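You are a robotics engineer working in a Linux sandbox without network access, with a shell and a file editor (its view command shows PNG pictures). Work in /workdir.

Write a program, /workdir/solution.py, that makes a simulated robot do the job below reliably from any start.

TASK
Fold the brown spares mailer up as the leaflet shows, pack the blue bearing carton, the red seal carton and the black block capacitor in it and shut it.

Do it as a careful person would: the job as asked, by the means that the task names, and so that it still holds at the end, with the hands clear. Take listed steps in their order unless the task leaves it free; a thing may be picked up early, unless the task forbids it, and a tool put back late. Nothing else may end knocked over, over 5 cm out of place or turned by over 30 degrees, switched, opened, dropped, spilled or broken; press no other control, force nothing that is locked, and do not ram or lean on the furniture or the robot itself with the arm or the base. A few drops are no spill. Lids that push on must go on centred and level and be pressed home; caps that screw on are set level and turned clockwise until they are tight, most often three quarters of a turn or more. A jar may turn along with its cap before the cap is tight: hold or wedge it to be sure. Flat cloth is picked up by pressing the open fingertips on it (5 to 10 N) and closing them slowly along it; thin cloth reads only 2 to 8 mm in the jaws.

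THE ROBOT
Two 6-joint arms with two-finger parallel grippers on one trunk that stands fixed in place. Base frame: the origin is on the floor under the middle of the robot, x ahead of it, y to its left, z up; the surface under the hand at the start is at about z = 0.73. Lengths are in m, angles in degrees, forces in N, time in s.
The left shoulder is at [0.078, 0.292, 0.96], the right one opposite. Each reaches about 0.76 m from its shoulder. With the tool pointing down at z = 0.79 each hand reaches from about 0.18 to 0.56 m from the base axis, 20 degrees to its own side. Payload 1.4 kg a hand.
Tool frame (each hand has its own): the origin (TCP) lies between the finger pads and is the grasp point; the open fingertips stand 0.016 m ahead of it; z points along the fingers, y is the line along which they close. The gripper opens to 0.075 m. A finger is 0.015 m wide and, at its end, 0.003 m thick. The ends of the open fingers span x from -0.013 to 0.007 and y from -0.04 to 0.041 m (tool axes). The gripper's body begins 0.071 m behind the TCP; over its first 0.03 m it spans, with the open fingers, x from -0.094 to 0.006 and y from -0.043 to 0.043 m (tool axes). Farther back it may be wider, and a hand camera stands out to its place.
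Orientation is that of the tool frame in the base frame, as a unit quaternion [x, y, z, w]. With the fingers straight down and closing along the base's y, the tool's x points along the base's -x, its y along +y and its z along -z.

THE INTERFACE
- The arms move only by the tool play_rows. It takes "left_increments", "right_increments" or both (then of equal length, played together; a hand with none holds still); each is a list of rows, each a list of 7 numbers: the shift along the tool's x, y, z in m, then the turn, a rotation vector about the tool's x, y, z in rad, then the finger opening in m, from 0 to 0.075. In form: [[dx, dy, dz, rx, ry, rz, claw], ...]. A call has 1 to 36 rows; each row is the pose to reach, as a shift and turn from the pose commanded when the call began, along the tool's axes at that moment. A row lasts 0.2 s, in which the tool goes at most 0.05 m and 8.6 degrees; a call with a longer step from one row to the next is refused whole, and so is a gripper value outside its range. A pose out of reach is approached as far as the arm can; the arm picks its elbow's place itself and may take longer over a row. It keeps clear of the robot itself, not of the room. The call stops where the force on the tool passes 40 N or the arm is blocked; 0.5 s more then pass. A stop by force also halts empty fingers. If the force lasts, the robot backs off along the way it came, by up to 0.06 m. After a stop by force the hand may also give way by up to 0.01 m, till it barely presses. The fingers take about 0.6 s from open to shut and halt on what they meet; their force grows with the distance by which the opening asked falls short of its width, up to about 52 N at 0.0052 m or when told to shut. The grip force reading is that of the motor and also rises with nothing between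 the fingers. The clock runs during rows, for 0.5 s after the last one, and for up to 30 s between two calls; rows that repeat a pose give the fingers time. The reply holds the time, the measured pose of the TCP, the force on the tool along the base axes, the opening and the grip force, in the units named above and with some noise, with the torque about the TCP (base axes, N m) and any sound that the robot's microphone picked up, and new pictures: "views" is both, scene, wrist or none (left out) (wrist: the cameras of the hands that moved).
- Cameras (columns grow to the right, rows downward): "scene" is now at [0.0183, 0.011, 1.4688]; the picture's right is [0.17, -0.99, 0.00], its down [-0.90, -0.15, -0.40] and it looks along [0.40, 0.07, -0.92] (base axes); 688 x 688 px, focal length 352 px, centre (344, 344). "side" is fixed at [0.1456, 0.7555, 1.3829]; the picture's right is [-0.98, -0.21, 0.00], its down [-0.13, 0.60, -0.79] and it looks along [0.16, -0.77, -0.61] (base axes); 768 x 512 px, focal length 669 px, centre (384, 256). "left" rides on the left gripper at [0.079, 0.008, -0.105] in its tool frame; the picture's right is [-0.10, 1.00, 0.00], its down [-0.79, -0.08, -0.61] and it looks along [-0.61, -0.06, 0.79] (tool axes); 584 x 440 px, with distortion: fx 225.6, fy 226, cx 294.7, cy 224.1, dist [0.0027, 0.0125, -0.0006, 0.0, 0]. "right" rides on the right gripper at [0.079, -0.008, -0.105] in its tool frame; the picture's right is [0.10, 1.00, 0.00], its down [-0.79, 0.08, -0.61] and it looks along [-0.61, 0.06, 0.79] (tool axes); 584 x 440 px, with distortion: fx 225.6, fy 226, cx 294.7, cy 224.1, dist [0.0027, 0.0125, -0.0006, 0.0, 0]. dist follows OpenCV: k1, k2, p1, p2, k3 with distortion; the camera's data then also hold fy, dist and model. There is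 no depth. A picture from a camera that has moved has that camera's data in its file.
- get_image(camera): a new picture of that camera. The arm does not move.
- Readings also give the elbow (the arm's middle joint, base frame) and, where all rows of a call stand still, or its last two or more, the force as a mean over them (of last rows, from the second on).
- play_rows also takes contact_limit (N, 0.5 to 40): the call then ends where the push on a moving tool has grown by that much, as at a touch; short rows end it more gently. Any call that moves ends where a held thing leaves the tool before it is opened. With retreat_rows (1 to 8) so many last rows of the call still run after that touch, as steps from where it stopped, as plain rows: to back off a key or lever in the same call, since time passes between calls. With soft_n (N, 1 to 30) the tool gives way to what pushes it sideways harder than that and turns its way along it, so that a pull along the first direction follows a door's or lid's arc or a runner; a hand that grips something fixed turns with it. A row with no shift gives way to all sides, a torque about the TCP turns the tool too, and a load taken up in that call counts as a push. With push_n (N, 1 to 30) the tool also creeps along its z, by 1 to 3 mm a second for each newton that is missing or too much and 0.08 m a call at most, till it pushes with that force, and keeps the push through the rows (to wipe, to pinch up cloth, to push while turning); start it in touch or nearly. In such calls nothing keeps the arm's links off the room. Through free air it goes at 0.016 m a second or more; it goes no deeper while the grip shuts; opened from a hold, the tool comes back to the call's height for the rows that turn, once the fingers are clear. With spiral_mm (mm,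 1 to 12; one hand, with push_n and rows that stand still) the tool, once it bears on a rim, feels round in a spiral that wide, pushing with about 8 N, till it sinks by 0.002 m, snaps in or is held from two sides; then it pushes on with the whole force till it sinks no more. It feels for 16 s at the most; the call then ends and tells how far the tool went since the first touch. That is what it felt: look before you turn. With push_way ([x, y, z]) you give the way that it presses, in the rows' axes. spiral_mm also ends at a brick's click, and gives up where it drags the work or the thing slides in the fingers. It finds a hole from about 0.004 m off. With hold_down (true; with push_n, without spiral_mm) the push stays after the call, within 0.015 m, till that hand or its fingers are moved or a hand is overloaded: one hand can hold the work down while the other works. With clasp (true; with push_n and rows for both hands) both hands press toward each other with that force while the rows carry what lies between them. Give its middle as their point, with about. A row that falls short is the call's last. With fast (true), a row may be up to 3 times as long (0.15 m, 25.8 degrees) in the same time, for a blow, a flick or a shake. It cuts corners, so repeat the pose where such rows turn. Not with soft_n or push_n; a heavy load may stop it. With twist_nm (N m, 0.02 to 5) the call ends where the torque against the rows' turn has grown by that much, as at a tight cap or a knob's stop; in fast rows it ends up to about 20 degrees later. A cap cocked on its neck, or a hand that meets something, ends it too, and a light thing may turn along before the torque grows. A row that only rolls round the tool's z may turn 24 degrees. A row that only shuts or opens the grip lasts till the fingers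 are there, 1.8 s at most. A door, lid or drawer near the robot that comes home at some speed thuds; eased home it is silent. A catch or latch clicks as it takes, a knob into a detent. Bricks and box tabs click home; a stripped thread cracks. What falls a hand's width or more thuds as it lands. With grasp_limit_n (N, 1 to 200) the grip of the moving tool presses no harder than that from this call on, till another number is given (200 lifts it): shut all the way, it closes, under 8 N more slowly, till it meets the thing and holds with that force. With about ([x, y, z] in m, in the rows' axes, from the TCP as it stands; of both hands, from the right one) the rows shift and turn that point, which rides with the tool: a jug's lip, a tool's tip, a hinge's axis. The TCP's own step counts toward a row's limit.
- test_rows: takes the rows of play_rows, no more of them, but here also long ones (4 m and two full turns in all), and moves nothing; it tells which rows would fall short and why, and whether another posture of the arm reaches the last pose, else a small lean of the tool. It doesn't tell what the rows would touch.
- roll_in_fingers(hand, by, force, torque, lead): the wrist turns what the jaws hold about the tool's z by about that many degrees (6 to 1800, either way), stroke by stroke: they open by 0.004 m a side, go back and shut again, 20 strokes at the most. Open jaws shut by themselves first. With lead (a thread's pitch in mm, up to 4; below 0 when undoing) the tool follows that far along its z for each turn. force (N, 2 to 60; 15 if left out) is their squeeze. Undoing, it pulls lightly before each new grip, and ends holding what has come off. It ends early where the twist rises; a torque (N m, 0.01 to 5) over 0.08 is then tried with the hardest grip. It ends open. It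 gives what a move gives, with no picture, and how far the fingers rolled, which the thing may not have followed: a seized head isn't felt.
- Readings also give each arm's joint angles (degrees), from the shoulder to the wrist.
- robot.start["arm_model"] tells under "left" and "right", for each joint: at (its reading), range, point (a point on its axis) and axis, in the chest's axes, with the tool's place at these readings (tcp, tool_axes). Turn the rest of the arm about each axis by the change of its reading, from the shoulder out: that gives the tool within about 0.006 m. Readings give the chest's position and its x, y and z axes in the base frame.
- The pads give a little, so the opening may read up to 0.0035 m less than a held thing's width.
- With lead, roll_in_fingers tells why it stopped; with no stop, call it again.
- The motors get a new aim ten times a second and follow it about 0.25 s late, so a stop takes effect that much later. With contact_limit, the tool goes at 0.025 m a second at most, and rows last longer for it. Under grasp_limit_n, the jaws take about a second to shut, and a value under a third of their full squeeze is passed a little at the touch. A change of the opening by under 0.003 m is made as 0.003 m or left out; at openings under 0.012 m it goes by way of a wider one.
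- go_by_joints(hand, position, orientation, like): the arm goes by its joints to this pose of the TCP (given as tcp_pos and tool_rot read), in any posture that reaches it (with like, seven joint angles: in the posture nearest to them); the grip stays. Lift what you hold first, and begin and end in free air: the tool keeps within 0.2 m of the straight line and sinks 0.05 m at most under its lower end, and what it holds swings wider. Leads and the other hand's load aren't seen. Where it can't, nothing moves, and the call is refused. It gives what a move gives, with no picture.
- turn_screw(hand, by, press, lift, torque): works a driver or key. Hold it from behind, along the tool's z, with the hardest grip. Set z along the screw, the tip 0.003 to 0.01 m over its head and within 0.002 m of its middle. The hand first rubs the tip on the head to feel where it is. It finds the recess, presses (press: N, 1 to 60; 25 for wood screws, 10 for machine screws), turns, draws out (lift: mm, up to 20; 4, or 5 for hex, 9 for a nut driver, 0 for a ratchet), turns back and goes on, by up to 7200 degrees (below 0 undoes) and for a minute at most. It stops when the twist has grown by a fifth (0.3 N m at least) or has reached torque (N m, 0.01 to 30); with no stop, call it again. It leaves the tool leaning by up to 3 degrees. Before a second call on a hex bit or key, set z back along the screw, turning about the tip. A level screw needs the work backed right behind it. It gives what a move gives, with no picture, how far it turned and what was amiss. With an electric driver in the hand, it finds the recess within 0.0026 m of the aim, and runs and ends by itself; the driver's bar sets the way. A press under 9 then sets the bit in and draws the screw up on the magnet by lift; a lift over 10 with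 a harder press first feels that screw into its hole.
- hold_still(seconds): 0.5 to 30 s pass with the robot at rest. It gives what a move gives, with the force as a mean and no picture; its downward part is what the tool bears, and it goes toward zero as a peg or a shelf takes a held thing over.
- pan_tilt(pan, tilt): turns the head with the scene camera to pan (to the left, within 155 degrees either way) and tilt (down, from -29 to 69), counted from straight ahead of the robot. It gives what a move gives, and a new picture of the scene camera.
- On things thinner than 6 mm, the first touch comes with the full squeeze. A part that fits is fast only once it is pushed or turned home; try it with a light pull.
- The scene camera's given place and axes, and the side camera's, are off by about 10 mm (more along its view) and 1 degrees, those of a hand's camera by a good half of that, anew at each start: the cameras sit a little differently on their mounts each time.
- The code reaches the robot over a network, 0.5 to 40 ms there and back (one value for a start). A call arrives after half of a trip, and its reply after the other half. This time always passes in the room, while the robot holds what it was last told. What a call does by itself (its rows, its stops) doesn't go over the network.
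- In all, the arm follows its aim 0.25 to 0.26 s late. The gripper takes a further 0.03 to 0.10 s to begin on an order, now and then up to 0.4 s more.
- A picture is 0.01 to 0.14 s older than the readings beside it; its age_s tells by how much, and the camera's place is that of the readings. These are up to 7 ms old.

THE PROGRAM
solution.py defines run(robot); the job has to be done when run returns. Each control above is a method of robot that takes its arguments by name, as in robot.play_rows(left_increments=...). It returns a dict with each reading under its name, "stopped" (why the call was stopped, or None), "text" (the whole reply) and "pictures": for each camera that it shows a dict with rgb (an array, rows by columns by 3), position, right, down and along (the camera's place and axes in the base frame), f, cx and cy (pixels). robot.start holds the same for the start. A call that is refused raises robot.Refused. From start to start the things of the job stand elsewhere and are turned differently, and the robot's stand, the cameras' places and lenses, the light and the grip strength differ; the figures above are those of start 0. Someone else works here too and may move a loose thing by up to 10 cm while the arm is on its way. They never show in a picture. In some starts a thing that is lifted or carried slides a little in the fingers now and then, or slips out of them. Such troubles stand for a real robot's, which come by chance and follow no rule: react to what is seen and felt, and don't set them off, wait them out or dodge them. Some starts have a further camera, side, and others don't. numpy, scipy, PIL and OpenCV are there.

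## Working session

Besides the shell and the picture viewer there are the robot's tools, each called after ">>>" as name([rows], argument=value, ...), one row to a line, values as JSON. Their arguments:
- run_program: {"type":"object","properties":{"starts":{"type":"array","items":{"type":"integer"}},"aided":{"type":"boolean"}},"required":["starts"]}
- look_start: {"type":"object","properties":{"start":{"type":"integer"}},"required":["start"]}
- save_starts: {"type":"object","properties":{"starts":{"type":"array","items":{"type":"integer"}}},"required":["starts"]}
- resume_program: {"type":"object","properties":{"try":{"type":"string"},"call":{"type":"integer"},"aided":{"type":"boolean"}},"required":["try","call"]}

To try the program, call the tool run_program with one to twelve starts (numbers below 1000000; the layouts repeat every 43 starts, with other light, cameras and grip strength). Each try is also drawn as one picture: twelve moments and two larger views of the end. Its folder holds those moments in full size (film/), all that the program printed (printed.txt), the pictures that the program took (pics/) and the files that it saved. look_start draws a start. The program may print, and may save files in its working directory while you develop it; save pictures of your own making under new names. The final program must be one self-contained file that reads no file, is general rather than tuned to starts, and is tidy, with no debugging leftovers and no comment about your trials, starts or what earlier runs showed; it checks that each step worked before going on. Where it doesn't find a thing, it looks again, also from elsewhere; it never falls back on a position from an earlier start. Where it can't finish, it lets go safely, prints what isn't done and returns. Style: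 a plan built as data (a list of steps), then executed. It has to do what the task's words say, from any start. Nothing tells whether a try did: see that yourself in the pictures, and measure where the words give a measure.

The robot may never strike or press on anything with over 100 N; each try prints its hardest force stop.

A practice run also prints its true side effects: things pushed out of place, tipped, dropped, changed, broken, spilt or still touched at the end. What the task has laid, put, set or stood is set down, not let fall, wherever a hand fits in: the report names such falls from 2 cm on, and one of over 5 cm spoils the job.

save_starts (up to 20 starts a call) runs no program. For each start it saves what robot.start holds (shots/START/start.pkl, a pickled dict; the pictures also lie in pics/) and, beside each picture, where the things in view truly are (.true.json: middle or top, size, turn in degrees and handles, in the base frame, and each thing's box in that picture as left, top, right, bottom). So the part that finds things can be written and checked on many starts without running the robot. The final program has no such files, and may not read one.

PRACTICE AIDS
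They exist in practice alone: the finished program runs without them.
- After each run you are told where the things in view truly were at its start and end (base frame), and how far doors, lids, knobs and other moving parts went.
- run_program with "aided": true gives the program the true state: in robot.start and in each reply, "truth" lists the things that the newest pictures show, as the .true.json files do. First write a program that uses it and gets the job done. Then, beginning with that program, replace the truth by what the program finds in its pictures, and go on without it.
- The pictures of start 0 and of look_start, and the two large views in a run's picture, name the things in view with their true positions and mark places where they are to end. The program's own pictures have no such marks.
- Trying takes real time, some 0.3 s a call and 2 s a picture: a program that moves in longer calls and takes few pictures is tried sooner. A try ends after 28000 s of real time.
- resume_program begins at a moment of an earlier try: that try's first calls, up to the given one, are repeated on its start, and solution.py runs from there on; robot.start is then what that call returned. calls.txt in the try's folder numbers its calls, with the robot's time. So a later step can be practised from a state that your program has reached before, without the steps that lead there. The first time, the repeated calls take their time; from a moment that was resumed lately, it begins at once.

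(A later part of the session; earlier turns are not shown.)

```bash
cd /workdir; cat src/g_fold.py
```

```text
HOLD = 22


class Job(Bench):
    """Folds, packs and shuts the mailer."""

    def locate(self, creases=(), cameras=(SCENE, *SIDES)):
        """Corrects the mailer's place, and the angles of some creases, from new pictures."""
        loose = {name: 2.5 for name in PANELS if PANELS[name].parent}
        self.frame, self.angles = locate(self.views(cameras), self.frame, self.angles, {**loose, **dict(creases)})

    def pinch(self, side, thickness, what, **options):
        opening = self.close(side, **options)
        expect(thickness - 2 < opening < thickness + 2, f"the {HAND[side]} hand missed the {what}")

    # ---- the front wall

    def astride(self, side, opening, tilt=0, height=0, press=0, y=-45):
        """The hand astride the front wall, with its inner finger on the base behind the crease."""
        R = rx(-tilt) @ leaning(side, 25 + 3 * side, 0, 90)
        return self.at(side, (side * 77, y, CARD + height), R, -press * UP, (6.5, -side * opening / 2, 16))

    def grip_edge(self, side, tilt):
        """A hand presses on the base with its inner finger and closes the outer one on the front wall's edge."""
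        self.go(side, (self.astride(side, OPEN, tilt, 8), OPEN))
        self.go(side, self.astride(side, OPEN, tilt, -0.5), self.astride(side, OPEN, tilt - 0.7, press=16), speed=20, dwell=2)
        opening = self.close(side, GENTLE)
        self.note("gripped")
        self.go(-side, OPEN, grasp_limit_n=HARD)
        return opening

    def tip_front(self, side, tilt):
        for share in (0.4, 0.7, 1):
            self.go(side, self.astride(side, self.arms.opening(side), tilt * share, press=16), spin=15, dwell=1)
        self.note(tilt)
        expect(self.arms.opening(side) > 60 * cosd(tilt), "the front wall's edge slipped from the fingers")

    def raise_front(self):
        """The hands take turns at the wall's edge till one can shut on the wall, which stands it up."""
        self.both(lambda side: [(self.astride(side, OPEN, 0, 70), OPEN)], dwell=2, grasp_limit_n=HARD)
        self.locate({"front": 6}, SIDES)
        expect(self.grip_edge(RIGHT, -2.3) > 60, "the fingers missed the front wall's edge")
        self.tip_front(RIGHT, 9)
        expect(self.grip_edge(LEFT, 2) > 58, "the fingers missed the front wall's edge")
        self.go(RIGHT, self.astride(RIGHT, OPEN, 2, 8), spin=15)
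        self.tip_front(LEFT, 28)
        expect(self.grip_edge(RIGHT, 2) < 58, "the front wall did not come up")
        self.go(LEFT, self.astride(LEFT, OPEN, 28), self.astride(LEFT, OPEN, 20, 90), ready(LEFT))
        for opening, y in ((30, -46), (15, -47), (3, -48)):
            self.insist(RIGHT, (self.astride(RIGHT, opening, 1, press=10, y=y), opening), speed=40, grasp_limit_n=HARD)
        self.pinch(RIGHT, CARD, "front wall")
        self.angles["front"] = 90

    def wall_grip(self, side, angle=89, press=0, radius=32):
        x, lean = {LEFT: (49, 36), RIGHT: (57, 27)}[side]
        point = (side * (x + (radius - 32) / 2), -HALF_DEPTH - radius * cosd(angle), CARD / 2 + radius * sind(angle))
        return self.at(side, point, rx(90 - angle) @ leaning(side, lean, 0, 90), -press * UP)

    def take_front(self, side):
        """A hand takes the front wall over from the other one and holds the blank down by it."""
        self.go(side, (self.wall_grip(side, radius=110), 40), self.wall_grip(side))
        self.pinch(side, CARD, "front wall")
        self.leave_front(-side)
        self.go(side, self.wall_grip(side, press=12))
        self.holds[side] = "front"
        self.locate({"front": 4})

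    def leave_front(self, side):
        self.holds.pop(side, None)
        self.go(side, self.arms.tool(side))
        self.go(side, 40)
        self.go(side, self.wall_grip(side, radius=130), ready(side))

    def slide(self, side, frame, press=0):
        """Moves the blank along the bench by its front wall."""
        self.go(side, self.wall_grip(side, 88))
        self.frame = frame
        self.go(side, self.wall_grip(side, 88), self.wall_grip(side, 88, press), speed=100)

    # ---- the back wall

    def swung(self, angle, gain=1, top=152):
        """The left hand with the base swung over its back crease by an angle."""
        wall = 90 - 18 * max(0, angle - 90) / (top - 90)
        point = (-49, HALF_DEPTH * (1 - 2 * cosd(angle)) + 32 * cosd(wall), CARD / 2 + 2 * HALF_DEPTH * sind(angle) + 32 * sind(wall))
        around = 1 + 0.044 * min(angle, 0.38 * angle + 9)
        inward = np.interp(angle, (0, 50, 95, 110, 150), (0, 3, 3, 11, 10))
        return self.at(LEFT, point, rx(wall - 90) @ leaning(LEFT, 36, 0, 90), gain * rx(-angle) @ (0, inward, around))

    def crease_back(self):
        """Breaks the back crease by swinging the base over it, at first with the lid pinned down."""
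        self.slide(LEFT, SWING)

        def pin(x, y, z):
            return self.at(RIGHT, (x, y, z), leaning(RIGHT, 25, 0, 90))

        self.go(RIGHT, (pin(55, 143, 100), OPEN), pin(55, 143, 14))
        self.go(RIGHT, pin(55, 143, 3), speed=25)
        self.press(RIGHT, HOLD)
        lead = 0
        for angles in ((10, 20, 30), (40, 50, 60), (70, 80, 90), (97, 104)):
            self.go(LEFT, *(shift(x=lead) @ self.swung(angle) for angle in angles), speed=80)
            lead = np.clip(lead + (self.swung(angles[-1], 0) - self.arms.tool(LEFT))[0, 3], 0, 25)
            self.note(f"{angles[-1]} {lead:.0f}")
        self.go(RIGHT, pin(55, 143, 8), pin(75, 170, 40), pin(190, 175, 120), ready(RIGHT))
        self.go(LEFT, *(shift(x=lead * share) @ self.swung(angle) for angle, share in ((112, 1), (124, 0.8), (135, 0.5), (143, 0.2), (152, 0))),
                speed=60, dwell=2)
        self.note("top")
        self.go(LEFT, *(self.swung(angle, 0) for angle in range(132, 19, -20)), self.wall_grip(LEFT, 88), speed=100)
        self.slide(LEFT, WORK, 14)
        self.angles["back"] = 62
        self.press(LEFT, HOLD)
        self.locate({"back": 12, "lid": 6})
        expect(self.angles["back"] > 45, "the back wall does not stay up")

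    # ---- the ears

    def fold_back_ear(self, side):
        """Strokes the ear far over, so that it rests square to its wall."""
        self.press(-side, HOLD)
        name, point, wall = ("back ear", side), (side * 124, 90), self.angles["back"]

        def hand(angle):
            return leaning(side, *(np.interp(angle, (0, 50, 80, 140), row) for row in ((55, 55, 55, 38), (22, 35, 45, 68), (-15, -30, -30, -35))))

        def stroke(angle, gap=6, gain=1):
            angles = {name: angle, "back": np.interp(angle, (0, 20, 50, 90, 140, 175), (wall, wall + 11, wall + 14, wall + 5, 46, 33))}
            return self.at(side, spot(name, angles, (*point, -gap)), hand(angle), gain * effort(name, angles, point))

        entry = np.maximum(spot(name, {"back": wall}, (side * 124, 95, -18)), (-np.inf, -np.inf, 12))
        self.go(side, *((self.at(side, entry + way, hand(0)), 0) for way in ((side * 70, 0, 50), 0)))
        self.go(side, *(stroke(angle) for angle in (10, 30, 50, 70, 95, 115, 135, 155, 175)), speed=80)
        self.note("over")
        self.go(side, stroke(140, 14, 0), stroke(100, 18, 0), stroke(75, 18, 0), self.at(side, (side * 190, -20, 90), leaning(side, 45, 45)))
        self.angles.update({name: 86, "back": wall - 7})
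        self.locate({name: 12, "back": 8})
        expect(self.angles[name] > 75, "the ear does not stay in")

    def fold_front_ear(self, side):
        name, point, R = ("front ear", side), (side * 124, -92), leaning(side, 32, 0, 60)

        def stroke(angle, gap=6, gain=1):
            angles = {name: angle, "front": 89}
            return self.at(side, spot(name, angles, (*point, -gap)), R, gain * effort(name, angles, point))

        self.go(side, (raised(stroke(0, 30), 70), 0), stroke(0, 22))
        self.go(side, *(stroke(angle) for angle in np.linspace(10, 166, 9)), speed=80)
        self.note("over")
        self.go(side, stroke(126, 18, 0), stroke(96, 18, 0), raised(stroke(96, 18, 0), 80))
        self.angles[name] = 86
        self.locate({name: 12, "back": 5})
        expect(self.angles[name] > 75, "the ear does not stay in")

    def ear_grip(self, side, wall, ear, back=0, press=0):
        P = panel_pose(("back ear", side), {"back": wall, ("back ear", side): ear})
        z, x = P[:3, :3] @ (-side * sind(38), -cosd(38), 0), P[:3, :3] @ (side * cosd(38), -sind(38), 0)
        return self.at(side, apply(P, (side * 118, 81.6, 0)) - back * z, axes(z, x), -press * UP)

    def ears_grip(self, side, x, y, z, tilt=38, force=None):
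        return self.at(side, (side * x, y, z), rx(tilt) @ leaning(side), force)

    def join_ears(self, side):
        """Pinches both ears of a side together, which holds both walls upright.  The back wall is first bent up by
        its ear; then a light grip on both ears drags it the rest of the way."""
        wall = self.angles["back"]
        self.go(side, self.ears_grip(side, 100, -30, 150), (self.ear_grip(side, wall, 84, 70), 50), self.ear_grip(side, wall, 84))
        self.pinch(side, CARD, "back ear")
        self.go(side, *(self.ear_grip(side, wall + (94 - wall) * share, 94, press=6 * share) for share in (0, 0.33, 0.66, 1)), speed=50, dwell=1)
        self.note("erect")
        self.go(side, 30)
        self.go(side, (self.ears_grip(side, 92, -5, 65), 32), self.ears_grip(side, 91, 14, 30, 44), dwell=2)
        self.angles["back"] = 68
        self.locate({"back": 4, ("back ear", side): 5}, [side])

        def arc(angle, press=0):
            _, y, z = spot("back", {"back": angle}, (0, 62.3, 41.6))
            return self.ears_grip(side, 90, y, z, np.interp(angle, (68, 92), (45, 39)), press * rx(angle + 76) @ UP)

        wall = self.angles["back"]
        self.go(side, (arc(wall), 14), dwell=1)
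        self.close(side)
        self.close(side, 11)
        self.note("light")
        self.go(side, *(arc(wall + (93 - wall) * share, 9) for share in (0.3, 0.6, 1)), speed=15, dwell=2, may_stop=True)
        self.note("dragged")
        self.go(side, raised(self.arms.tool(side), 3), speed=15, dwell=2, may_stop=True)
        self.note("lifted")
        self.pinch(side, CARD, "ears")
        self.angles.update({"back": 88, ("back ear", side): 90, ("front ear", side): 90})
        self.note("hard")
        self.locate({"back": 8})
        if self.angles["back"] < 84:
            self.angles["back"] = 68
            raise Failed("the back wall did not come upright")
        self.holds[side] = "ears"
        self.leave_front(-side)

    # ---- the side walls

    def flap(self, side, x, z, lean, opening=0, tilt=0):
        """The hand with its inner finger against the side flap."""
        R = rx(tilt) @ leaning(side, lean)
        return self.at(side, (side * x, -4, z), R, offset=(0, side * (opening / 2 + 1.5) * (opening > 0), 16)), opening

    def jaws(self, side, z, opening, press=0):
        """The hand astride a side wall."""
        return self.at(side, (side * 90, -4, z), rx(25) @ leaning(side), -press * UP), opening

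    def clear_wing(self, side):
        """Bends the lid's wing back a little, out of the way of the side flap."""
        name = ("wing", side)
        for depth in (35, 48):
            tip = spot(name, self.angles, (side * 128, 172, 0))
            if tip[1] > HALF_DEPTH + 3:
                return
            R = leaning(side, 50, 45)
            before = [self.at(side, tip + way, R) for way in ((side * 70, -50, 20), (0, -22, 0))]
            self.go(side, (before[0], 0), before[1])
            self.go(side, self.at(side, (side * 120, HALF_DEPTH + depth, tip[2]), R, (0, 2, 0)), dwell=2, speed=80)
            self.note("pushed")
            self.go(side, *before[::-1])
            self.angles[name] = -8
            self.locate({name: 10, "lid": 4})

    def lift_flap(self, side):
        """Tips the blank to get a finger under the side flap, and lifts the flap against the ears."""
        held = self.arms.tool(-side)
        tipped = raised(self.frame @ about(ry(-side * 12), (-side * HALF_WIDTH, 0, 0)) @ inv(self.frame) @ held, 12)
        self.arms.move({-side: [held, tipped], side: [self.flap(side, 280, 120, 52), self.flap(side, 260, 14, 52)]})
        self.go(side, self.flap(side, 197, 14, 52))
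        self.note("under")
        self.arms.move({-side: [loaded(-side, held, -8 * UP)], side: [self.flap(side, 192, 24, 52)]}, speed=60)
        self.go(side, *(self.flap(side, *row) for row in ((178, 55, 52), (155, 82, 48, 20, 7), (122, 97, 35, 50, 17), (92, 95, 22, OPEN, 25))), speed=80)
        self.note("raised")

    def roll_side(self, side):
        """Stands a side flap up, rolls it over the ears and presses its tab home."""
        clicks = self.arms.clicks
        self.clear_wing(side)
        self.lift_flap(side)
        self.go(side, self.flap(side, 68, 74, 10, OPEN, 25), *(self.jaws(side, *row) for row in ((52, 60), (41, 54), (25, 52), (11, 48))), speed=80)
        self.note("over")
        if self.close(side) > 4 * CARD:
            self.go(side, OPEN, dwell=2)
            self.pinch(side, 3 * CARD, "side wall")
        self.angles.update({("outer", side): 90, ("top", side): 82, ("inner", side): 98, ("back ear", side): 90, ("front ear", side): 90})
        for opening in (10.2, 9.7, 10.7, 10.0, 9.4, 10.4):
            if self.arms.clicks == clicks:
                self.seat_tab(side, opening)
        expect(self.arms.clicks > clicks, "the tab did not click")
        self.holds[side] = "wall"
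        self.let_wall(-side)
        self.locate({("top", side): 8, ("inner", side): 8})
        self.bring(side, 12)

    def seat_tab(self, side, opening):
        """The fingers hold the inner wall over its slot and stroke it down, first loosely and then with a light grip."""
        for waypoint in (self.arms.tool(side), 15, self.jaws(side, 23, 15)):
            self.go(side, waypoint, speed=30, may_stop=True)
        self.go(side, opening, dwell=3, may_stop=True)
        self.go(side, self.jaws(side, 15, opening), speed=12, may_stop=True)
        self.note("loose")
        self.close(side, 8)
        self.go(side, self.jaws(side, 13, 0, 14), speed=15, dwell=1, may_stop=True)
        self.note("light")
        self.close(side)

    def bring(self, side, press):
        """The hand that holds the box takes it back to its place."""
        T = WORK @ inv(self.frame) @ self.arms.tool(side)
        self.frame = WORK
        self.go(side, raised(self.arms.tool(side), 3), raised(T, 3), speed=60, dwell=1)
        self.go(side, loaded(side, T, -press * UP), speed=40, dwell=1)
        self.locate()

    def let_wall(self, side):
        self.holds.pop(side, None)
        T = self.arms.tool(side)
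        self.go(side, T)
        self.go(side, self.arms.opening(side) + 16)
        self.go(side, raised(T @ shift(z=-50), 70), ready(side))

    # ---- packing

    def pack(self, part):
        side = part.side
        self.locate({"lid": 5})
        grip = self.take(part, [30])
        R, height = ry(part.lean) @ rx(30) @ leaning(side), CARD + 2.5 + 6.5 * sind(30) + part.size[0] / 2 * sind(abs(part.lean))
        way = [self.at(side, point, R) for point in ((side * 170, -70, 110), (part.slot, -60, 110), (part.slot, -12, 80), (part.slot, -2, 45))]
        self.carry(part, raised(self.places[part] @ grip, 70), *way)
        self.carry(part, self.at(side, (part.slot, 0, height + 6), R), speed=60)
        self.go(side, self.at(side, (part.slot, 0, height - 1), R), speed=20, contact_limit=4, may_stop=True)
        self.go(side, part.size[0] + 5)
        self.go(side, *way[::-1], ready(side))
        del self.places[part]
        self.packed.append(part)
        self.note("packed")

    # ---- the lid

    def vee(self, side, out, ahead, opening, up, lean=75, lid=0, force=(0, 0, 0)):
        """The hand reaching in from the side astride the lid, its front finger `out` beyond the wing's crease,
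        `ahead` before the lid and `up` from the lid's crease."""
        point = spot("lid", {"back": 90, "lid": lid}, (side * (LID_HALF + out), LID_HINGE + up, ahead))
        return self.at(side, point, rx(max(lid, 3)) @ leaning(side, lean, 0, 90), force, (0, side * opening / 2, 16)), opening

    def clamp_lid(self, side):
        """Takes the lid low down by one edge, and sets the box square by it."""
        self.locate({"lid": 5})
        self.go(side, self.vee(side, 90, 20, 40, 56, 72), self.vee(side, -20, 20, 40, 26, 72))
        self.pinch(side, CARD, "lid")
        self.frame = WORK
        self.go(side, self.vee(side, -20, 1.5, 0, 26, 72), self.vee(side, -20, 1.5, 0, 26, 72, force=-4 * UP), speed=60)
        self.angles["lid"] = 0
        self.locate()

    def unclamp_lid(self, side):
        self.go(side, 30)
        self.go(side, self.vee(side, 75, 15, 30, 55, 70))

    def fold_tuck(self, side):
        def stroke(angle, radius, opening, gain=1, out=-34, lean=76):
            gap = 1.5 + 7 * sind(angle) + 7 * max(0, cosd(angle))
            force = gain * effort("tuck", {"back": 90, "tuck": angle}, (0, LID_END + radius))
            return self.vee(side, out, radius * sind(angle) - gap * cosd(angle), opening,
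                            LID_END - LID_HINGE + radius * cosd(angle) + gap * sind(angle), lean, force=force)

        self.go(side, self.vee(side, 80, -24, 55, 140, 62), self.vee(side, -34, -24, 55, 140, 76))
        self.go(side, *(stroke(angle, 41, 55) for angle in range(10, 91, 20)), stroke(110, 40, 50), stroke(130, 39, 42), stroke(150, 38, 28), speed=60)
        self.note("over")
        self.go(side, stroke(125, 40, 48, 0), stroke(100, 44, 60, 0), stroke(75, 48, 60, 0), stroke(65, 48, 60, 0), stroke(65, 48, 60, 0, 70, 62), speed=80)
        self.angles["tuck"] = 80
        self.locate({"tuck": 12})

    def fold_wing(self, side):
        """Strokes a wing over and pinches it flat on the lid."""
        name = ("wing", side)

        def stroke(angle, radius, opening, up):
            force = effort(name, {"back": 90, name: angle}, (side * (LID_HALF + radius), 170))
            return self.vee(side, radius * cosd(angle) + 2 * sind(angle), radius * sind(angle) - 1.5 * cosd(angle) * (2 + cosd(angle)),
                            opening, up, force=force)

        self.go(side, self.vee(side, 75, -24, 50, 56, 64), self.vee(side, 42, -20, 50, 56))
        self.go(side, *(stroke(*row) for row in ((10, 42, 52, 56), (30, 42, 52, 56), (50, 42, 52, 56), (70, 41, 52, 55), (90, 40, 50, 53),
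                                                 (110, 38, 43, 50), (130, 35, 34, 47), (150, 32, 22, 45))), speed=60)
        self.go(side, self.vee(side, -29, 5, 8, 45), self.vee(side, -28, 4, 0, 45, force=-3 * UP), speed=30, dwell=2)
        self.angles[name] = 170
        self.note("pinched")

    def crease_lid(self):
        """Bends the lid forward by its wings and lets it go."""
        self.both(lambda side: [self.vee(side, -28, 4, 0, 45, 76, lid, -4 * UP) for lid in (10, 20, 30, 40)], speed=60)
        self.note("forward")
        self.both(lambda side: [self.vee(side, *row, 20) for row in ((-28, 4, 0, 45, 76), (-26, 20, 26, 45, 76), (-10, 30, 40, 48, 76),
                                                                     (12, 30, 45, 52, 76), (60, 26, 45, 60, 66))], speed=60)
        self.both(lambda side: [ready(side)])
        self.angles.update({"lid": 18, ("wing", LEFT): 100, ("wing", RIGHT): 100})
        self.locate({"lid": 8, "tuck": 8, ("wing", LEFT): 10, ("wing", RIGHT): 10})

    def ridge(self, side, lid, tuck, tilt, above=0, press=0):
        """The hand astride the crease between lid and tuck flap, which it holds at an angle."""
        half = (180 - tuck) / 2
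        opening = 80 * sind(half)
        depth = (opening / 2 - CARD / 2 / cosd(half)) * cosd(half) / sind(half)
        point = spot("lid", {"back": 90, "lid": lid}, (side * 15, LID_END, 0)) - (depth - above) * rx(lid - half) @ UP
        return self.at(side, point, rx(tilt) @ leaning(side, 10, 0, 90), -press * UP), opening

    def on_lid(self, side, lid, up, tilt, opening, press):
        """The hand with its back finger on the lid."""
        point = spot("lid", {"back": 90, "lid": lid}, (side * 15, LID_HINGE + up, -CARD / 2))
        return self.at(side, point, rx(tilt) @ leaning(side, 10, 0, 90), -press * UP, (0, -side * (opening / 2 + 1.5), 16)), opening

    def shut(self, side):
        """Leads the lid down with the tuck flap bent in behind the front wall, and presses it home."""
        lid, tuck = self.angles["lid"] + self.angles["back"] - 90, self.angles["tuck"]
        self.go(side, (self.at(side, (side * 130, 0, 215), leaning(side, 10, 0, 90)), 60),
                raised(self.ridge(side, lid, tuck, 0, 18)[0], 25), self.ridge(side, lid, tuck, -2, 18))
        self.go(side, *(self.ridge(side, *row, press=press) for *row, press in
                        ((35, tuck + 4, -3, 2), (45, 100, 5, 2), (50, 113, 13, 2), (58, 115, 22, 3), (66, 115, 28, 3))), speed=50)
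        self.note("entering")
        self.go(side, *(self.on_lid(side, *row) for row in ((70, 66, 12, 52, 3), (75, 66, 2, 70, 4), (82, 68, 0, OPEN, 4), (90, 72, 0, OPEN, 6))), speed=45)
        self.note("down")
        self.go(side, self.on_lid(side, 90, 72, 0, OPEN, 16), speed=20, dwell=3)
        rest = self.on_lid(side, 90, 72, 0, OPEN, 0)[0]
        self.go(side, rest, raised(rest, 60), ready(side))
        self.angles.update({"lid": 90, "tuck": 90, ("wing", LEFT): 90, ("wing", RIGHT): 90})
        self.locate({"lid": 8})

    def note(self, tag):
        pass
```

```bash
cd /workdir; cat src/h_plan.py; cat dev/hook.py; cat tools/off.py
```

```text
# ---------------------------------------------------------------- the plan

TRIES = 3
PLAN = [
    ("find the blank", Job.find_blank),
    ("learn the hands' and cameras' errors", Job.calibrate),
    ("find the parts", Job.survey),
    *((f"move the {part.name} aside", Job.move_aside, part) for part in PARTS),
    ("square the blank", Job.square_blank),
    ("raise the front wall", Job.raise_front),
    ("hold the front wall", Job.take_front, LEFT),
    ("raise the back wall", Job.crease_back),
    ("fold the right back ear", Job.fold_back_ear, RIGHT),
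    ("fold the right front ear", Job.fold_front_ear, RIGHT),
    ("change hands", Job.take_front, RIGHT),
    ("fold the left back ear", Job.fold_back_ear, LEFT),
    ("fold the left front ear", Job.fold_front_ear, LEFT),
    ("join the left ears", Job.join_ears, LEFT),
    ("roll the right side wall", Job.roll_side, RIGHT),
    ("roll the left side wall", Job.roll_side, LEFT),
    ("let the box go", Job.let_wall, LEFT),
    *((f"pack the {part.name}", Job.pack, part) for part in (BLUE, BLACK, RED)),
    ("hold the lid", Job.clamp_lid, RIGHT),
    ("fold the tuck flap", Job.fold_tuck, LEFT),
    ("fold the left wing", Job.fold_wing, LEFT),
    ("let the lid go", Job.unclamp_lid, RIGHT),
    ("fold the right wing", Job.fold_wing, RIGHT),
    ("crease the lid", Job.crease_lid),
    ("shut the lid", Job.shut, LEFT),
]


def perform(job, name, step, arguments):
    """Does a step, trying again where it fails.  Returns whether it is done."""
    for _ in range(TRIES):
        try:
            step(job, *arguments)
            return True
        except Failed as failure:
            print(f"{name}: {failure}")
            job.recover()
    return False


def run(robot):
    job = Job(robot)
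    for number, (name, step, *arguments) in enumerate(PLAN):
        if not perform(job, name, step, arguments):
            job.let_go()
            print("Not done:", "; ".join(entry[0] for entry in PLAN[number:]))
            return
    print("The mailer is folded, packed and shut.")


# ======================================================== dev hook
import pickle, sys, time, io, traceback
np.set_printoptions(precision=1, suppress=True, linewidth=200, legacy="1.25")
_G = globals()
def _known():
    K = {id(v): ('g', k) for k, v in _G.items() if isinstance(v, (type, Part)) and getattr(v, '__module__', None) == Part.__module__}
    for i, s in enumerate(_SOLIDS): K[id(s)] = ('s', i)
    return K
_SOLIDS = [BEAM, LIMB, *PALM, *CAMERA_MOUNT, *WRIST, *FINGER[-1], *FINGER[1]]
def dump(obj, fn, robot=None):
    K = _known(); K[id(robot)] = ('r', 0) if robot is not None else None
    class P(pickle.Pickler):
        def persistent_id(s, o): return K.get(id(o))
    with open(fn, 'wb') as f: P(f).dump(obj)
def undump(fn, robot=None):
    class U(pickle.Unpickler):
        def persistent_load(s, p): return _G[p[1]] if p[0] == 'g' else _SOLIDS[p[1]] if p[0] == 's' else robot
    return U(open(fn, 'rb')).load()
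_vi = View.__init__
def _vinit(s, pic): _vi(s, pic); s.raw = np.asarray(pic['rgb'], np.uint8)
View.__init__ = _vinit
View.__getstate__ = lambda s: {k: v for k, v in s.__dict__.items() if k != 'rgb'}
def _vset(s, d): s.__dict__.update(d); s.rgb = cv2.GaussianBlur(s.raw.astype(np.float32), (0, 0), 0.6)
View.__setstate__ = _vset
def short(n):
    if isinstance(n, tuple): return ''.join(w[0] for w in n[0].split()) + 'LR'[n[1] > 0]
    return n
def tname(n):
    if isinstance(n, tuple): return HAND[n[1]] + ' ' + {'wing': 'lid wing', 'outer': 'outer wall', 'top': 'wall top', 'inner': 'inner wall'}.get(n[0], n[0])
    return {'front': 'front wall', 'back': 'back wall', 'tuck': 'tuck flap'}.get(n, n)
class Spy:
    def __init__(s, robot): s.r = robot; s.n = 0; s.truth = {}; s.fresh = {}; s.Refused = robot.Refused; s.start = robot.start; s.note(robot.start); s.log = []
    def note(s, r):
        if 'truth' in r and r.get('pictures'):
            for t in r['truth']:
                n = t['name'].replace('brown spares mailer', 'm'); s.truth[n] = t; s.fresh[n] = getattr(s, 'moves', 0)
    def __getattr__(s, name):
        if name in ('moves',): return 0
        f = getattr(s.r, name)
        def call(**kw):
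            r = f(**kw); s.n += 1
            if name != 'get_image': s.moves += 1
            s.note(r); s.log.append((s.n, name, kw, {k: v for k, v in r.items() if k not in ('pictures', 'text', 'truth')}))
            for k, v in r.items():
                if 'out of reach' in k: print(f'   [{s.n}] REACH', k[:5], str(v)[:110])
            if r.get('stopped'): print(f'   [{s.n}] STOP', r['stopped'][:100])
            if r.get('heard'): print(f'   [{s.n}] heard', r['heard'])
            return r
        return call
    def now(s): return {n: t for n, t in s.truth.items() if s.fresh[n] == s.moves}
def true_angles(job): T = job.arms.robot.now(); return {n: T['m ' + tname(n)]['now'] for n in PANELS if 'm ' + tname(n) in T}
def state(job):
    T = job.arms.robot.now(); A = true_angles(job); m = T.get('m')
    out = f'{job.frame[0,3]:.0f},{job.frame[1,3]:.0f},{yaw_of(job.frame):.0f}'
    if m: out += f'/{m["centre"][0]*1e3:.0f},{m["centre"][1]*1e3:.0f},{m["yaw"]:.0f}' + (f',t{m["tilt"]}' if m.get('tilt') else '')
    for n, a in job.angles.items():
        if n in getattr(job, 'creases', ()) or abs(a - A.get(n, a)) > 5: out += f' {short(n)}{a:.0f}' + (f'/{A[n]:.0f}' if n in A else '')
    return out
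def peek(job, tag=''):
    job.arms.robot.get_image(camera='scene'); print('    ', tag, state(job))
def _note(job, tag):
    if not NOTES(job.stepno): return
    spy = job.arms.robot; [spy.get_image(camera=c) for c in NOTECAMS]; A = true_angles(job); m = spy.now().get('m', {}); old = getattr(job, '_old', {}); job._old = {**old, **A}
    hands = ' '.join(f'{HAND[g][0]}{job.arms.opening(g):.1f}' + str(np.round(job.frame[:3, :3].T @ job.arms.force(g)).astype(int).tolist()).replace(' ', '') for g in SIDES if norm(job.arms.force(g)) > 3 or 0.5 < job.arms.opening(g) < 70)
    print(f'   [{spy.n}] {tag}:', *(f'{short(n)}{a:.0f}' for n, a in A.items() if abs(a - old.get(n, 0)) > (1 if n in ('back', 'front') else 3)), f't{m["tilt"]}' if m.get('tilt') else '', hands)
Job.note = _note
NOTES = lambda i: True
_locate = Job.locate
def _spylocate(job, creases=(), *a, **k):
    job.creases = dict(creases); _locate(job, creases, *a, **k); job._old = {**getattr(job, '_old', {}), **true_angles(job)}; job.seen = state(job)
    if CHEAT:
        A = true_angles(job); m = job.arms.robot.now().get('m'); job.angles.update(A)
        if m and hasattr(job, 'gauge'):
            T = job.gauge @ on_bench(m['centre'][0] * 1e3, m['centre'][1] * 1e3, m['yaw']); d = apart(T, job.frame)
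            if d[0] > 4 or d[1] > 2.5: print('   frame off', np.round(d, 1), '-> truth'); job.frame = T
Job.locate = _spylocate
_flat = Bench.find_flat
def _spyflat(job):
    _flat(job); m = job.arms.robot.now().get('m')
    if m: job.gauge = job.frame @ inv(on_bench(m['centre'][0] * 1e3, m['centre'][1] * 1e3, m['yaw']))
    if NOTES(job.stepno): print('   flat', state(job))
Bench.find_flat = _spyflat
CHEAT = False
NOTES = lambda i: i == 7 or i > 14
_views = Bench.views
def _spyviews(job, *a, **k):
    V = _views(job, *a, **k); spy = job.arms.robot
    if KEEP and job.stepno >= KEEP[0]: dump(dict(views=V, frame=job.frame, angles=dict(job.angles), truth=spy.now(), step=job.stepname, creases=getattr(job, 'creases', {}), gauge=getattr(job, 'gauge', None), caller=sys._getframe(1).f_code.co_name), f'look_{spy.n:03d}.pkl')
    return V
Bench.views = _spyviews
RESUME = None; STOP = None; KEEP = (2,); EXTRA = None
def run(robot):
    spy = Spy(robot); first = 0
    if RESUME:
        job, spy.n = undump(f'/workdir/runs/{RESUME[0]}/state_{RESUME[1]:02d}.pkl', spy); first = RESUME[1]; job.arms.reply = robot.start
    else: job = Job(spy)
    for k, v in Job(spy).__dict__.items(): job.__dict__.setdefault(k, v)
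    try:
        for i, (name, step, *arguments) in enumerate(PLAN):
            if i < first: continue
            job.stepno, job.stepname = i, name
            rep = job.arms.reply; job.arms.reply = {k: v for k, v in rep.items() if k != 'pictures'}; dump((job, spy.n), f'state_{i:02d}.pkl', spy)
            if i == STOP: break
            n0 = spy.n; t0 = time.process_time()
            ok = perform(job, name, step, arguments) if 'perform' in _G else step(job, *arguments) or True
            if VERBOSE(i) and spy.n > n0 and i > 2 or not ok: print(f'{i} [{n0}] {name[:26]}: {job.__dict__.pop("seen", "")}')
            if not ok: _spyviews(job); break
        if EXTRA: EXTRA(job)
    except Exception as e:
        print(f'FAILED at {job.stepno} {job.stepname} [{spy.n}]:', repr(e)[:200]); traceback.print_exc(file=open('trace.txt', 'w'))
        if not isinstance(e, Failed): print(traceback.format_exc()[-500:])
        _spyviews(job); print('  ', state(job))
    dump((job, spy.n), 'state_end.pkl', spy); pickle.dump(spy.log, open('log.pkl', 'wb'))
VERBOSE = lambda i: i > 5

_perform = perform
def perform(job, name, step, arguments):
    global TRIES
    TRIES = 3 if RETRY(job.stepno) else 1
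    if TRIES == 1:
        step(job, *arguments); return True
    return _perform(job, name, step, arguments)
RETRY = lambda i: i < 8 or PLAN[i][0].startswith(('join', 'fold the right back', 'fold the left back', 'fold the right front', 'fold the left front', 'pack'))
NOTECAMS = ('scene',)
import glob,sys,json,time
_src='\n\n'.join(open(f).read() for f in sorted(glob.glob('/workdir/src/*.py')))+open('/workdir/dev/hook.py').read()
exec(compile(_src,'src','exec'))
def overlay(v,fit=None,S=2,crop=None,k=0):
    im=cv2.resize(((v.rgb/255.)**.7*255).astype('uint8'),None,fx=S,fy=S,interpolation=cv2.INTER_CUBIC)
    if fit:
        o=fit.outlines[k]; w=fit.weights[sum(len(x.owner) for x in fit.outlines[:k]):]
        for p,k,c in zip(o.pixels,w,o.on_card): cv2.circle(im,tuple(int(x) for x in np.round(((p+.5)*S-.5)*8)),8,((0,255,255) if c else (0,255,0)) if k>.3 else (255,0,0),-1,shift=3)
    if crop: im=im[int(crop[1]*S):int(crop[3]*S),int(crop[0]*S):int(crop[2]*S)]
    return im
def save(ims,cols,fn='/tmp/a.png'):
    ims=list(ims); h=max(i.shape[0] for i in ims); w=max(i.shape[1] for i in ims); ims=[np.pad(i,((0,h-i.shape[0]),(0,w-i.shape[1]),(0,0))) for i in ims]; ims+=[ims[0]*0]*(-len(ims)%cols)
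    cv2.imwrite(fn,np.vstack([np.hstack(ims[k:k+cols]) for k in range(0,len(ims),cols)])[...,::-1])
def job_of(run,step='end'): return undump(f'/workdir/runs/{run}/state_{step if step=="end" else "%02d"%step}.pkl')[0]
def looks(run): return [(int(f[-7:-4]),undump(f)) for f in sorted(glob.glob(f'/workdir/runs/{run}/look_*.pkl'))]
def gaps(job,side,T,opening,angles,skip=(),lim=6):
    """near panels: signed gap of panel points to the arm's solids"""
    out={}
    for n,P in unfold(angles).items():
        if n in skip: continue
        p=PANELS[n]; xs=np.mgrid[p.outline[:,0].min():p.outline[:,0].max()+1:3,p.outline[:,1].min():p.outline[:,1].max()+1:3].reshape(2,-1).T
        xs=np.c_[xs,np.zeros(len(xs))]; xs=xs[(xs@p.solid.planes[:,:3].T+p.solid.planes[:,3]).max(1)<=0.01]; xs=np.vstack([xs,p.rim[:,0]])
        pts=apply(job.frame@P,xs); g=[s.gap(Q,pts)-1.5 for s,Q in arm_solids(side,T,opening)]
        if min(g)<lim: out[short(n)]=(round(min(g)),int(np.argmin(g)))
    return out
def logof(run): return pickle.load(open(f'/workdir/runs/{run}/log.pkl','rb'))
def dense(n,step=4):
    p=PANELS[n]; xs=np.mgrid[p.outline[:,0].min():p.outline[:,0].max()+1:step,p.outline[:,1].min():p.outline[:,1].max()+1:step].reshape(2,-1).T
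    xs=np.c_[xs,np.zeros(len(xs))]; xs=xs[(xs@p.solid.planes[:,:3].T+p.solid.planes[:,3]).max(1)<=0.01]; return np.vstack([xs,p.rim[:,0]])
DENSE={n:dense(n,8) for n in PANELS}
def cloud(angles,names,frame=WORK): return np.vstack([apply(frame@P,DENSE[n]) for n,P in unfold(angles,names).items()])
def clear(side,T,opening,pts,skip=()): return min(s.gap(Q,pts) for i,(s,Q) in enumerate(arm_solids(side,T,opening)[:12]) if i not in skip)-1.5
def floor_gap(side,T,opening,skip=(0,3)): return min(apply(Q,s.corners)[:,2].min() for i,(s,Q) in enumerate(arm_solids(side,T,opening)[:12]) if i not in skip)-BENCH
def show(run,a,b,step):
    j=job_of(run,step); F=j.frame
    for n,nm,kw,r in logof(run):
        if nm=='play_rows' and a<=n<=b:
            j.arms.reply=r; o=f'{n} '
            for g in SIDES:
                if HAND[g]+'_increments' in kw: o+=f"{HAND[g][0]}{np.round(apply(inv(F),apply(j.arms.tool(g),TIP))).astype(int).tolist()} o{j.arms.opening(g):.1f} g{j.arms.squeeze(g):.0f} F{np.round(F[:3,:3].T@j.arms.force(g)).astype(int).tolist()} "
            print(o.replace(', ',','))
```

```bash
cd /workdir; cat src/a_geom.py src/b_model.py
```

```text
"""Folds the spares mailer, packs the three parts in it and shuts it.

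Lengths are in mm, angles in degrees, forces in N.  A side is -1 (left) or +1 (right).
The mailer's frame has x to its right, y toward its lid and z up from the bench.
"""
from itertools import product, takewhile

import cv2
import numpy as np
from scipy.spatial import ConvexHull
from scipy.spatial.transform import Rotation

LEFT, RIGHT = -1, 1
SIDES = (LEFT, RIGHT)
HAND = {LEFT: "left", RIGHT: "right"}
BENCH = 730.0
TIP = (0, 0, 16)
UP = np.array([0, 0, 1.0])
inv = np.linalg.inv
norm = np.linalg.norm


# ---------------------------------------------------------------- geometry

def sind(a):
    return np.sin(np.radians(a))


def cosd(a):
    return np.cos(np.radians(a))


def atan2d(y, x):
    return np.degrees(np.arctan2(y, x))


def wrap(a, period=360):
    return (a + period / 2) % period - period / 2


def unit(v):
    v = np.asarray(v, float)
    return v / (norm(v, axis=-1, keepdims=True) + 1e-12)


def cross(a, b):
    return np.array([a[1] * b[2] - a[2] * b[1], a[2] * b[0] - a[0] * b[2], a[0] * b[1] - a[1] * b[0]])


def turn(vector):
    """Rotation matrix of a rotation vector."""
    x, y, z = np.radians(vector)
    angle = np.sqrt(x * x + y * y + z * z) + 1e-12
    k = np.array([[0, -z, y], [z, 0, -x], [-y, x, 0]]) / angle
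    return np.eye(3) + np.sin(angle) * k + (1 - np.cos(angle)) * k @ k


def turn_of(R):
    return Rotation.from_matrix(R[:3, :3]).as_rotvec(degrees=True)


def rx(a):
    return turn((a, 0, 0))


def ry(a):
    return turn((0, a, 0))


def rz(a):
    return turn((0, 0, a))


def pose(R=np.eye(3), p=(0, 0, 0)):
    T = np.eye(4)
    T[:3, :3], T[:3, 3] = R, p
    return T


def shift(x=0, y=0, z=0):
    return pose(p=(x, y, z))


def about(R, point):
    """The motion that turns by R about a point."""
    point = np.asarray(point, float)
    return pose(R, point - R @ point)


def nudge(v):
    """The small motion of a shift and a rotation vector."""
    return pose(turn(v[3:]), v[:3])


def nudge_of(T):
    return np.r_[T[:3, 3], turn_of(T)]


def between(A, B, part):
    """The pose that lies that part of the way from A to B."""
    return pose(A[:3, :3] @ turn(part * turn_of(inv(A) @ B)), A[:3, 3] + part * (B - A)[:3, 3])


def apply(T, points):
    return np.asarray(points, float) @ T[:3, :3].T + T[:3, 3]


def on_bench(x, y, yaw):
    return pose(rz(yaw), (x, y, BENCH))


def yaw_of(T):
    return atan2d(T[1, 0], T[0, 0])


def axes(z, x):
    """Tool axes with the fingers along z and the camera toward x."""
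    z = unit(z)
    x = unit(x - z * (z @ x))
    return np.column_stack([x, cross(z, x), z])


def placed(point, R, offset=TIP):
    """The tool pose with axes R that has its point `offset` at `point`."""
    return pose(R, np.asarray(point, float) - R @ offset)


def leaning(side, lean=0, toward=0, roll=0):
    """Tool axes in the mailer's frame.  The hand leans outward, or `toward` degrees
    round from there to the front; the camera faces front (roll 0) or outward (roll 90)."""
    way = np.array([side * cosd(toward), -sind(toward), 0])
    return turn(lean * cross(UP, way)) @ rz(side * roll) @ axes(-UP, np.array([0, -1.0, 0]))


class Solid:
    """A convex body."""

    def __init__(self, corners):
        self.corners = np.array(corners, float)
        self.planes = np.unique(ConvexHull(self.corners).equations.round(5), axis=0)
        pairs = self.corners[:, None] * 2 / 3 + self.corners / 3
        self.points = pairs.reshape(-1, 3)[np.unique((pairs / 14).round().reshape(-1, 3), axis=0, return_index=True)[1]]
        self.points = np.vstack([self.corners, self.points])

    def gap(self, T, points):
        """About how near the points come to this body placed at T."""
        return (apply(inv(T), points) @ self.planes[:, :3].T + self.planes[:, 3]).max(1).min()

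    def hit(self, T, origin, rays, grown=0.0):
        """How far each ray goes till it meets this body placed at T (inf if it misses)."""
        normals = self.planes[:, :3] @ T[:3, :3].T
        outside = normals @ (origin - T[:3, 3]) + self.planes[:, 3] - grown
        slope = rays @ normals.T
        t = -outside / np.where(np.abs(slope) < 1e-9, 1e-9, slope)
        enter = np.where(slope < 0, t, 0).max(1)
        leave = np.where(slope >= 0, t, np.inf).min(1)
        return np.where(enter < leave, enter, np.inf)


def block(xs, ys, zs):
    return [(x, y, z) for x in xs for y in ys for z in zs]


def drum(axis, centre, radius, ends):
    ring = [[centre[0] + radius * cosd(a), centre[1] + radius * sind(a)] for a in range(0, 360, 36)]
    return [p[:axis] + [end] + p[axis:] for p in ring for end in ends]


# ---------------------------------------------------------------- the arms

JOINT_LOW = np.array([-148, -88, 2, -88, 2, -118.0])
JOINT_HIGH = np.array([173, 118, 175, 88, 178, 118.0])
JOINT_STIFFNESS = np.array([330, 360, 450, 16, 14, 11.0]) * 1000
UPPER_ARM, FOREARM, ELBOW_BEND, WRIST_LINK = 264.0, 252.3, 13.76, 73.9
HAND_LENGTH, HAND_OFFSET, FULL_SPAN = 166.3, 44.2, 514.0


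def shoulder(side):
    return np.array([60, -300 * side, 960.0])


def joints_for(side, T):
    """Joint angles of a tool pose, and the length that the arm has to spare."""
    x, z = T[:3, 0], T[:3, 2]
    d = T[:3, 3] - HAND_LENGTH * z - HAND_OFFSET * x - shoulder(side)
    bearing = atan2d(d[1], d[0])
    out, across = np.array([cosd(bearing), sind(bearing), 0]), np.array([-sind(bearing), cosd(bearing), 0])
    u = unit([z @ out, z[2]])
    r, h = np.hypot(d[0], d[1]) - 20 - WRIST_LINK * u[0], d[2] - WRIST_LINK * u[1]
    span = np.clip(np.hypot(r, h), 100, FULL_SPAN)
    elbow = np.degrees(np.arccos((span ** 2 - UPPER_ARM ** 2 - FOREARM ** 2) / (2 * UPPER_ARM * FOREARM)))
    q2 = atan2d(r, h) - atan2d(FOREARM * sind(elbow), UPPER_ARM + FOREARM * cosd(elbow))
    q3 = elbow + ELBOW_BEND
    q4 = atan2d(u[0], u[1]) % 360 - q2 - q3
    q5 = 90 - side * np.degrees(np.arcsin(np.clip(z @ across, -1, 1)))
    pivot = unit(cross(across, z))
    q6 = side * atan2d(cross(pivot, x) @ z, pivot @ x)
    return np.array([side * bearing, q2, q3, q4, q5, q6]), FULL_SPAN - np.hypot(r, h)


def arm_at(side, q):
    """Tool pose, joint places and joint axes of an arm with joint angles q."""
    out = np.array([cosd(side * q[0]), sind(side * q[0]), 0])
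    across = cross(UP, out)

    def way(a):
        return sind(a) * out + cosd(a) * UP

    first = shoulder(side) + 20 * out
    elbow = first + UPPER_ARM * way(q[1])
    fourth = elbow + FOREARM * way(q[1] + q[2] - ELBOW_BEND)
    u = way(q[1] + q[2] + q[3])
    wrist, pivot = fourth + WRIST_LINK * u, cross(across, u)
    z = sind(q[4]) * u + side * cosd(q[4]) * across
    x = cosd(q[5]) * pivot + side * sind(q[5]) * cross(z, pivot)
    T = pose(np.column_stack([x, cross(z, x), z]), wrist + HAND_LENGTH * z + HAND_OFFSET * x)
    return (T, np.array([shoulder(side), first, elbow, fourth, wrist, wrist]),
            np.array([side * UP, across, across, across, side * pivot, side * z]))


def spare(side, T):
    """How far a pose lies inside the arm's range (degrees or mm, whichever is less)."""
    q, length = joints_for(side, T)
    return min(np.delete(np.minimum(q - JOINT_LOW, JOINT_HIGH - q), 2).min(), length)


def loaded(side, T, force, offset=TIP):
    """The pose to command so that the soft arm, held at T, pushes with `force`."""
    q = joints_for(side, T)[0]
    _, places, ways = arm_at(side, q)
    torques = np.cross(ways, apply(T, offset) - places) @ force
    return arm_at(side, q + np.degrees(torques / JOINT_STIFFNESS))[0]


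def finger_part(rows, way):
    return Solid([(x, way * y, z) for z, x0, x1, thick in rows for x in (x0, x1) for y in (0, thick)])


FINGER_ROWS = ((16, -7, 6.5, 3), (0, -17, 7, 5), (-10, -27, 7, 7), (-30, -46, 7, 15),
               (-42, -60, 7, 20), (-52, -77, 7, 24), (-58, -96, 7, 25), (-71, -96, 7, 25))
FINGER = {way: [finger_part(FINGER_ROWS[a:b], way) for a, b in ((0, 3), (2, 5), (4, 8))] for way in (-1, 1)}
PALM = [Solid(block((-97, 10), (-50, 50), (-90, -71))), Solid(drum(2, (-44, 0), 31, (-200, -90)))]
CAMERA_MOUNT = [Solid(block((-15, 80), (-10, 10), (-134, -122))), Solid(block((66, 103), (-22, 22), (-140, -102)))]
WRIST = [Solid(drum(0, (0, 0), 32, (-92, -36)) + block((-92, -36), (-32, 32), (-50,))),
         Solid(drum(1, (0, -74), 36, (-38, 38)) + block((-40, 30), (-38, 38), (-44,)))]
LIMB = Solid(drum(2, (0, 0), 45, (-25, 270)))
BEAM = Solid(block((-80, 155), (-430, 430), (795, 880)))


def arm_solids(side, T, opening, camera=True):
    """The bodies of an arm whose tool is at T, each with its pose."""
    _, places, ways = arm_at(side, joints_for(side, T)[0])

    def link(start, end, origin):
        u = unit(places[end] - places[start])
        return pose(np.column_stack([cross(ways[1], u), ways[1], u]), places[origin])

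    return ([(s, T @ shift(y=way * opening / 2)) for way in (-1, 1) for s in FINGER[way]]
            + [(s, T) for s in PALM + (CAMERA_MOUNT if camera else [])]
            + [(s, link(3, 4, 4)) for s in WRIST] + [(LIMB, link(2, 3, 2)), (LIMB, link(1, 2, 1))])


# ---------------------------------------------------------------- the mailer

CARD = 3.0
HALF_WIDTH, HALF_DEPTH, WALL_TOP = 93.3, 51.6, 64.5
LID_HINGE, LID_HALF, LID_END = 114.5, 82.2, 214.0
EAR_HINGE = 90.0
CREASE_STIFFNESS = 1.43


class Panel:
    """A stiff part of the blank: its outline as it lies flat, and the crease that it hangs on."""

    def __init__(self, outline, parent=None, hinge=(0, 0), axis=(0, 0)):
        self.parent, self.hinge, self.axis = parent, np.array([*hinge, 0.0]), np.array([*axis, 0.0])
        self.outline = np.array(outline, float)
        self.solid = Solid([(x, y, z) for x, y in outline for z in (-CARD / 2, CARD / 2)])
        self.width = np.ptp(self.outline @ self.axis[:2])
        rim = []
        for a, b in zip(self.outline, np.roll(self.outline, -1, axis=0)):
            count, along = int(round(norm(b - a) / 7)), unit(b - a)
            out = np.array([along[1], -along[0]])
            out *= np.sign(out @ (a - self.outline.mean(0)))
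            rim += [(*(a + (b - a) * (i + 0.5) / count), 0, *along, 0, *out, 0) for i in range(count)]
        self.rim = np.array(rim).reshape(-1, 3, 3)


def oblong(x0, x1, y0, y1):
    return [(x0, y0), (x1, y0), (x1, y1), (x0, y1)]


def make_panels():
    ear = ((90, 54), (137, 55), (137, 97), (112, 110), (90, 111))
    wing = ((82.2, 115.4), (103, 122.6), (122, 138.4), (135.7, 159), (135.7, 187), (82.2, 207))
    tuck = ((77.7, 214), (77.7, 249), (71.6, 264), (56.5, 270))
    inner = ((163.1, -48.5), (223, -45.7), (223, 45.7), (163.1, 48.5))
    panels = {"base": Panel(oblong(-HALF_WIDTH, HALF_WIDTH, -HALF_DEPTH, HALF_DEPTH))}
    for wall, end in (("front", -1), ("back", 1)):
        panels[wall] = Panel(oblong(-90, 90, end * HALF_DEPTH, end * LID_HINGE), "base", (0, end * HALF_DEPTH), (end, 0))
    panels["lid"] = Panel(oblong(-LID_HALF, LID_HALF, LID_HINGE, LID_END), "back", (0, LID_HINGE), (1, 0))
    panels["tuck"] = Panel(list(tuck) + [(-x, y) for x, y in tuck[::-1]], "lid", (0, LID_END), (1, 0))
    for side in SIDES:
        for name, outline, parent, hinge in (
                ("front ear", [(x, -y - (y > 100)) for x, y in ear], "front", EAR_HINGE),
                ("back ear", ear, "back", EAR_HINGE),
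                ("wing", wing, "lid", LID_HALF),
                ("outer", oblong(HALF_WIDTH, 156.3, -52.6, 52.6), "base", HALF_WIDTH),
                ("top", oblong(156.3, 163.1, -49, 49), ("outer", side), 156.3),
                ("inner", inner, ("top", side), 163.1)):
            panels[name, side] = Panel([(side * x, y) for x, y in outline], parent, (side * hinge, 0), (0, -side))
    return panels


PANELS = make_panels()


def unfold(angles, names=PANELS):
    """Where the panels are in the mailer's frame, given the angles of the creases."""
    poses = {None: shift(z=CARD / 2)}

    def place(name):
        if name not in poses:
            panel = PANELS[name]
            poses[name] = place(panel.parent) @ about(turn(angles.get(name, 0) * panel.axis), panel.hinge)
        return poses[name]

    return {name: place(name) for name in names}


def panel_pose(name, angles):
    return unfold(angles, [name])[name]


def spot(name, angles, point):
    """Where a point of the flat blank has got to."""
    return apply(panel_pose(name, angles), point)


def effort(name, angles, point, rest=0):
    """The force at a point of a panel that holds it against its crease's spring."""
    panel, angle = PANELS[name], angles[name]
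    lever = norm(cross(panel.axis, np.array([*point, 0]) - panel.hinge))
    strain = max(0, angle - max(rest, 0.56 * (angle - 14.5)))
    return panel_pose(name, angles)[:3, 2] * CREASE_STIFFNESS * panel.width * np.radians(strain) / lever
```

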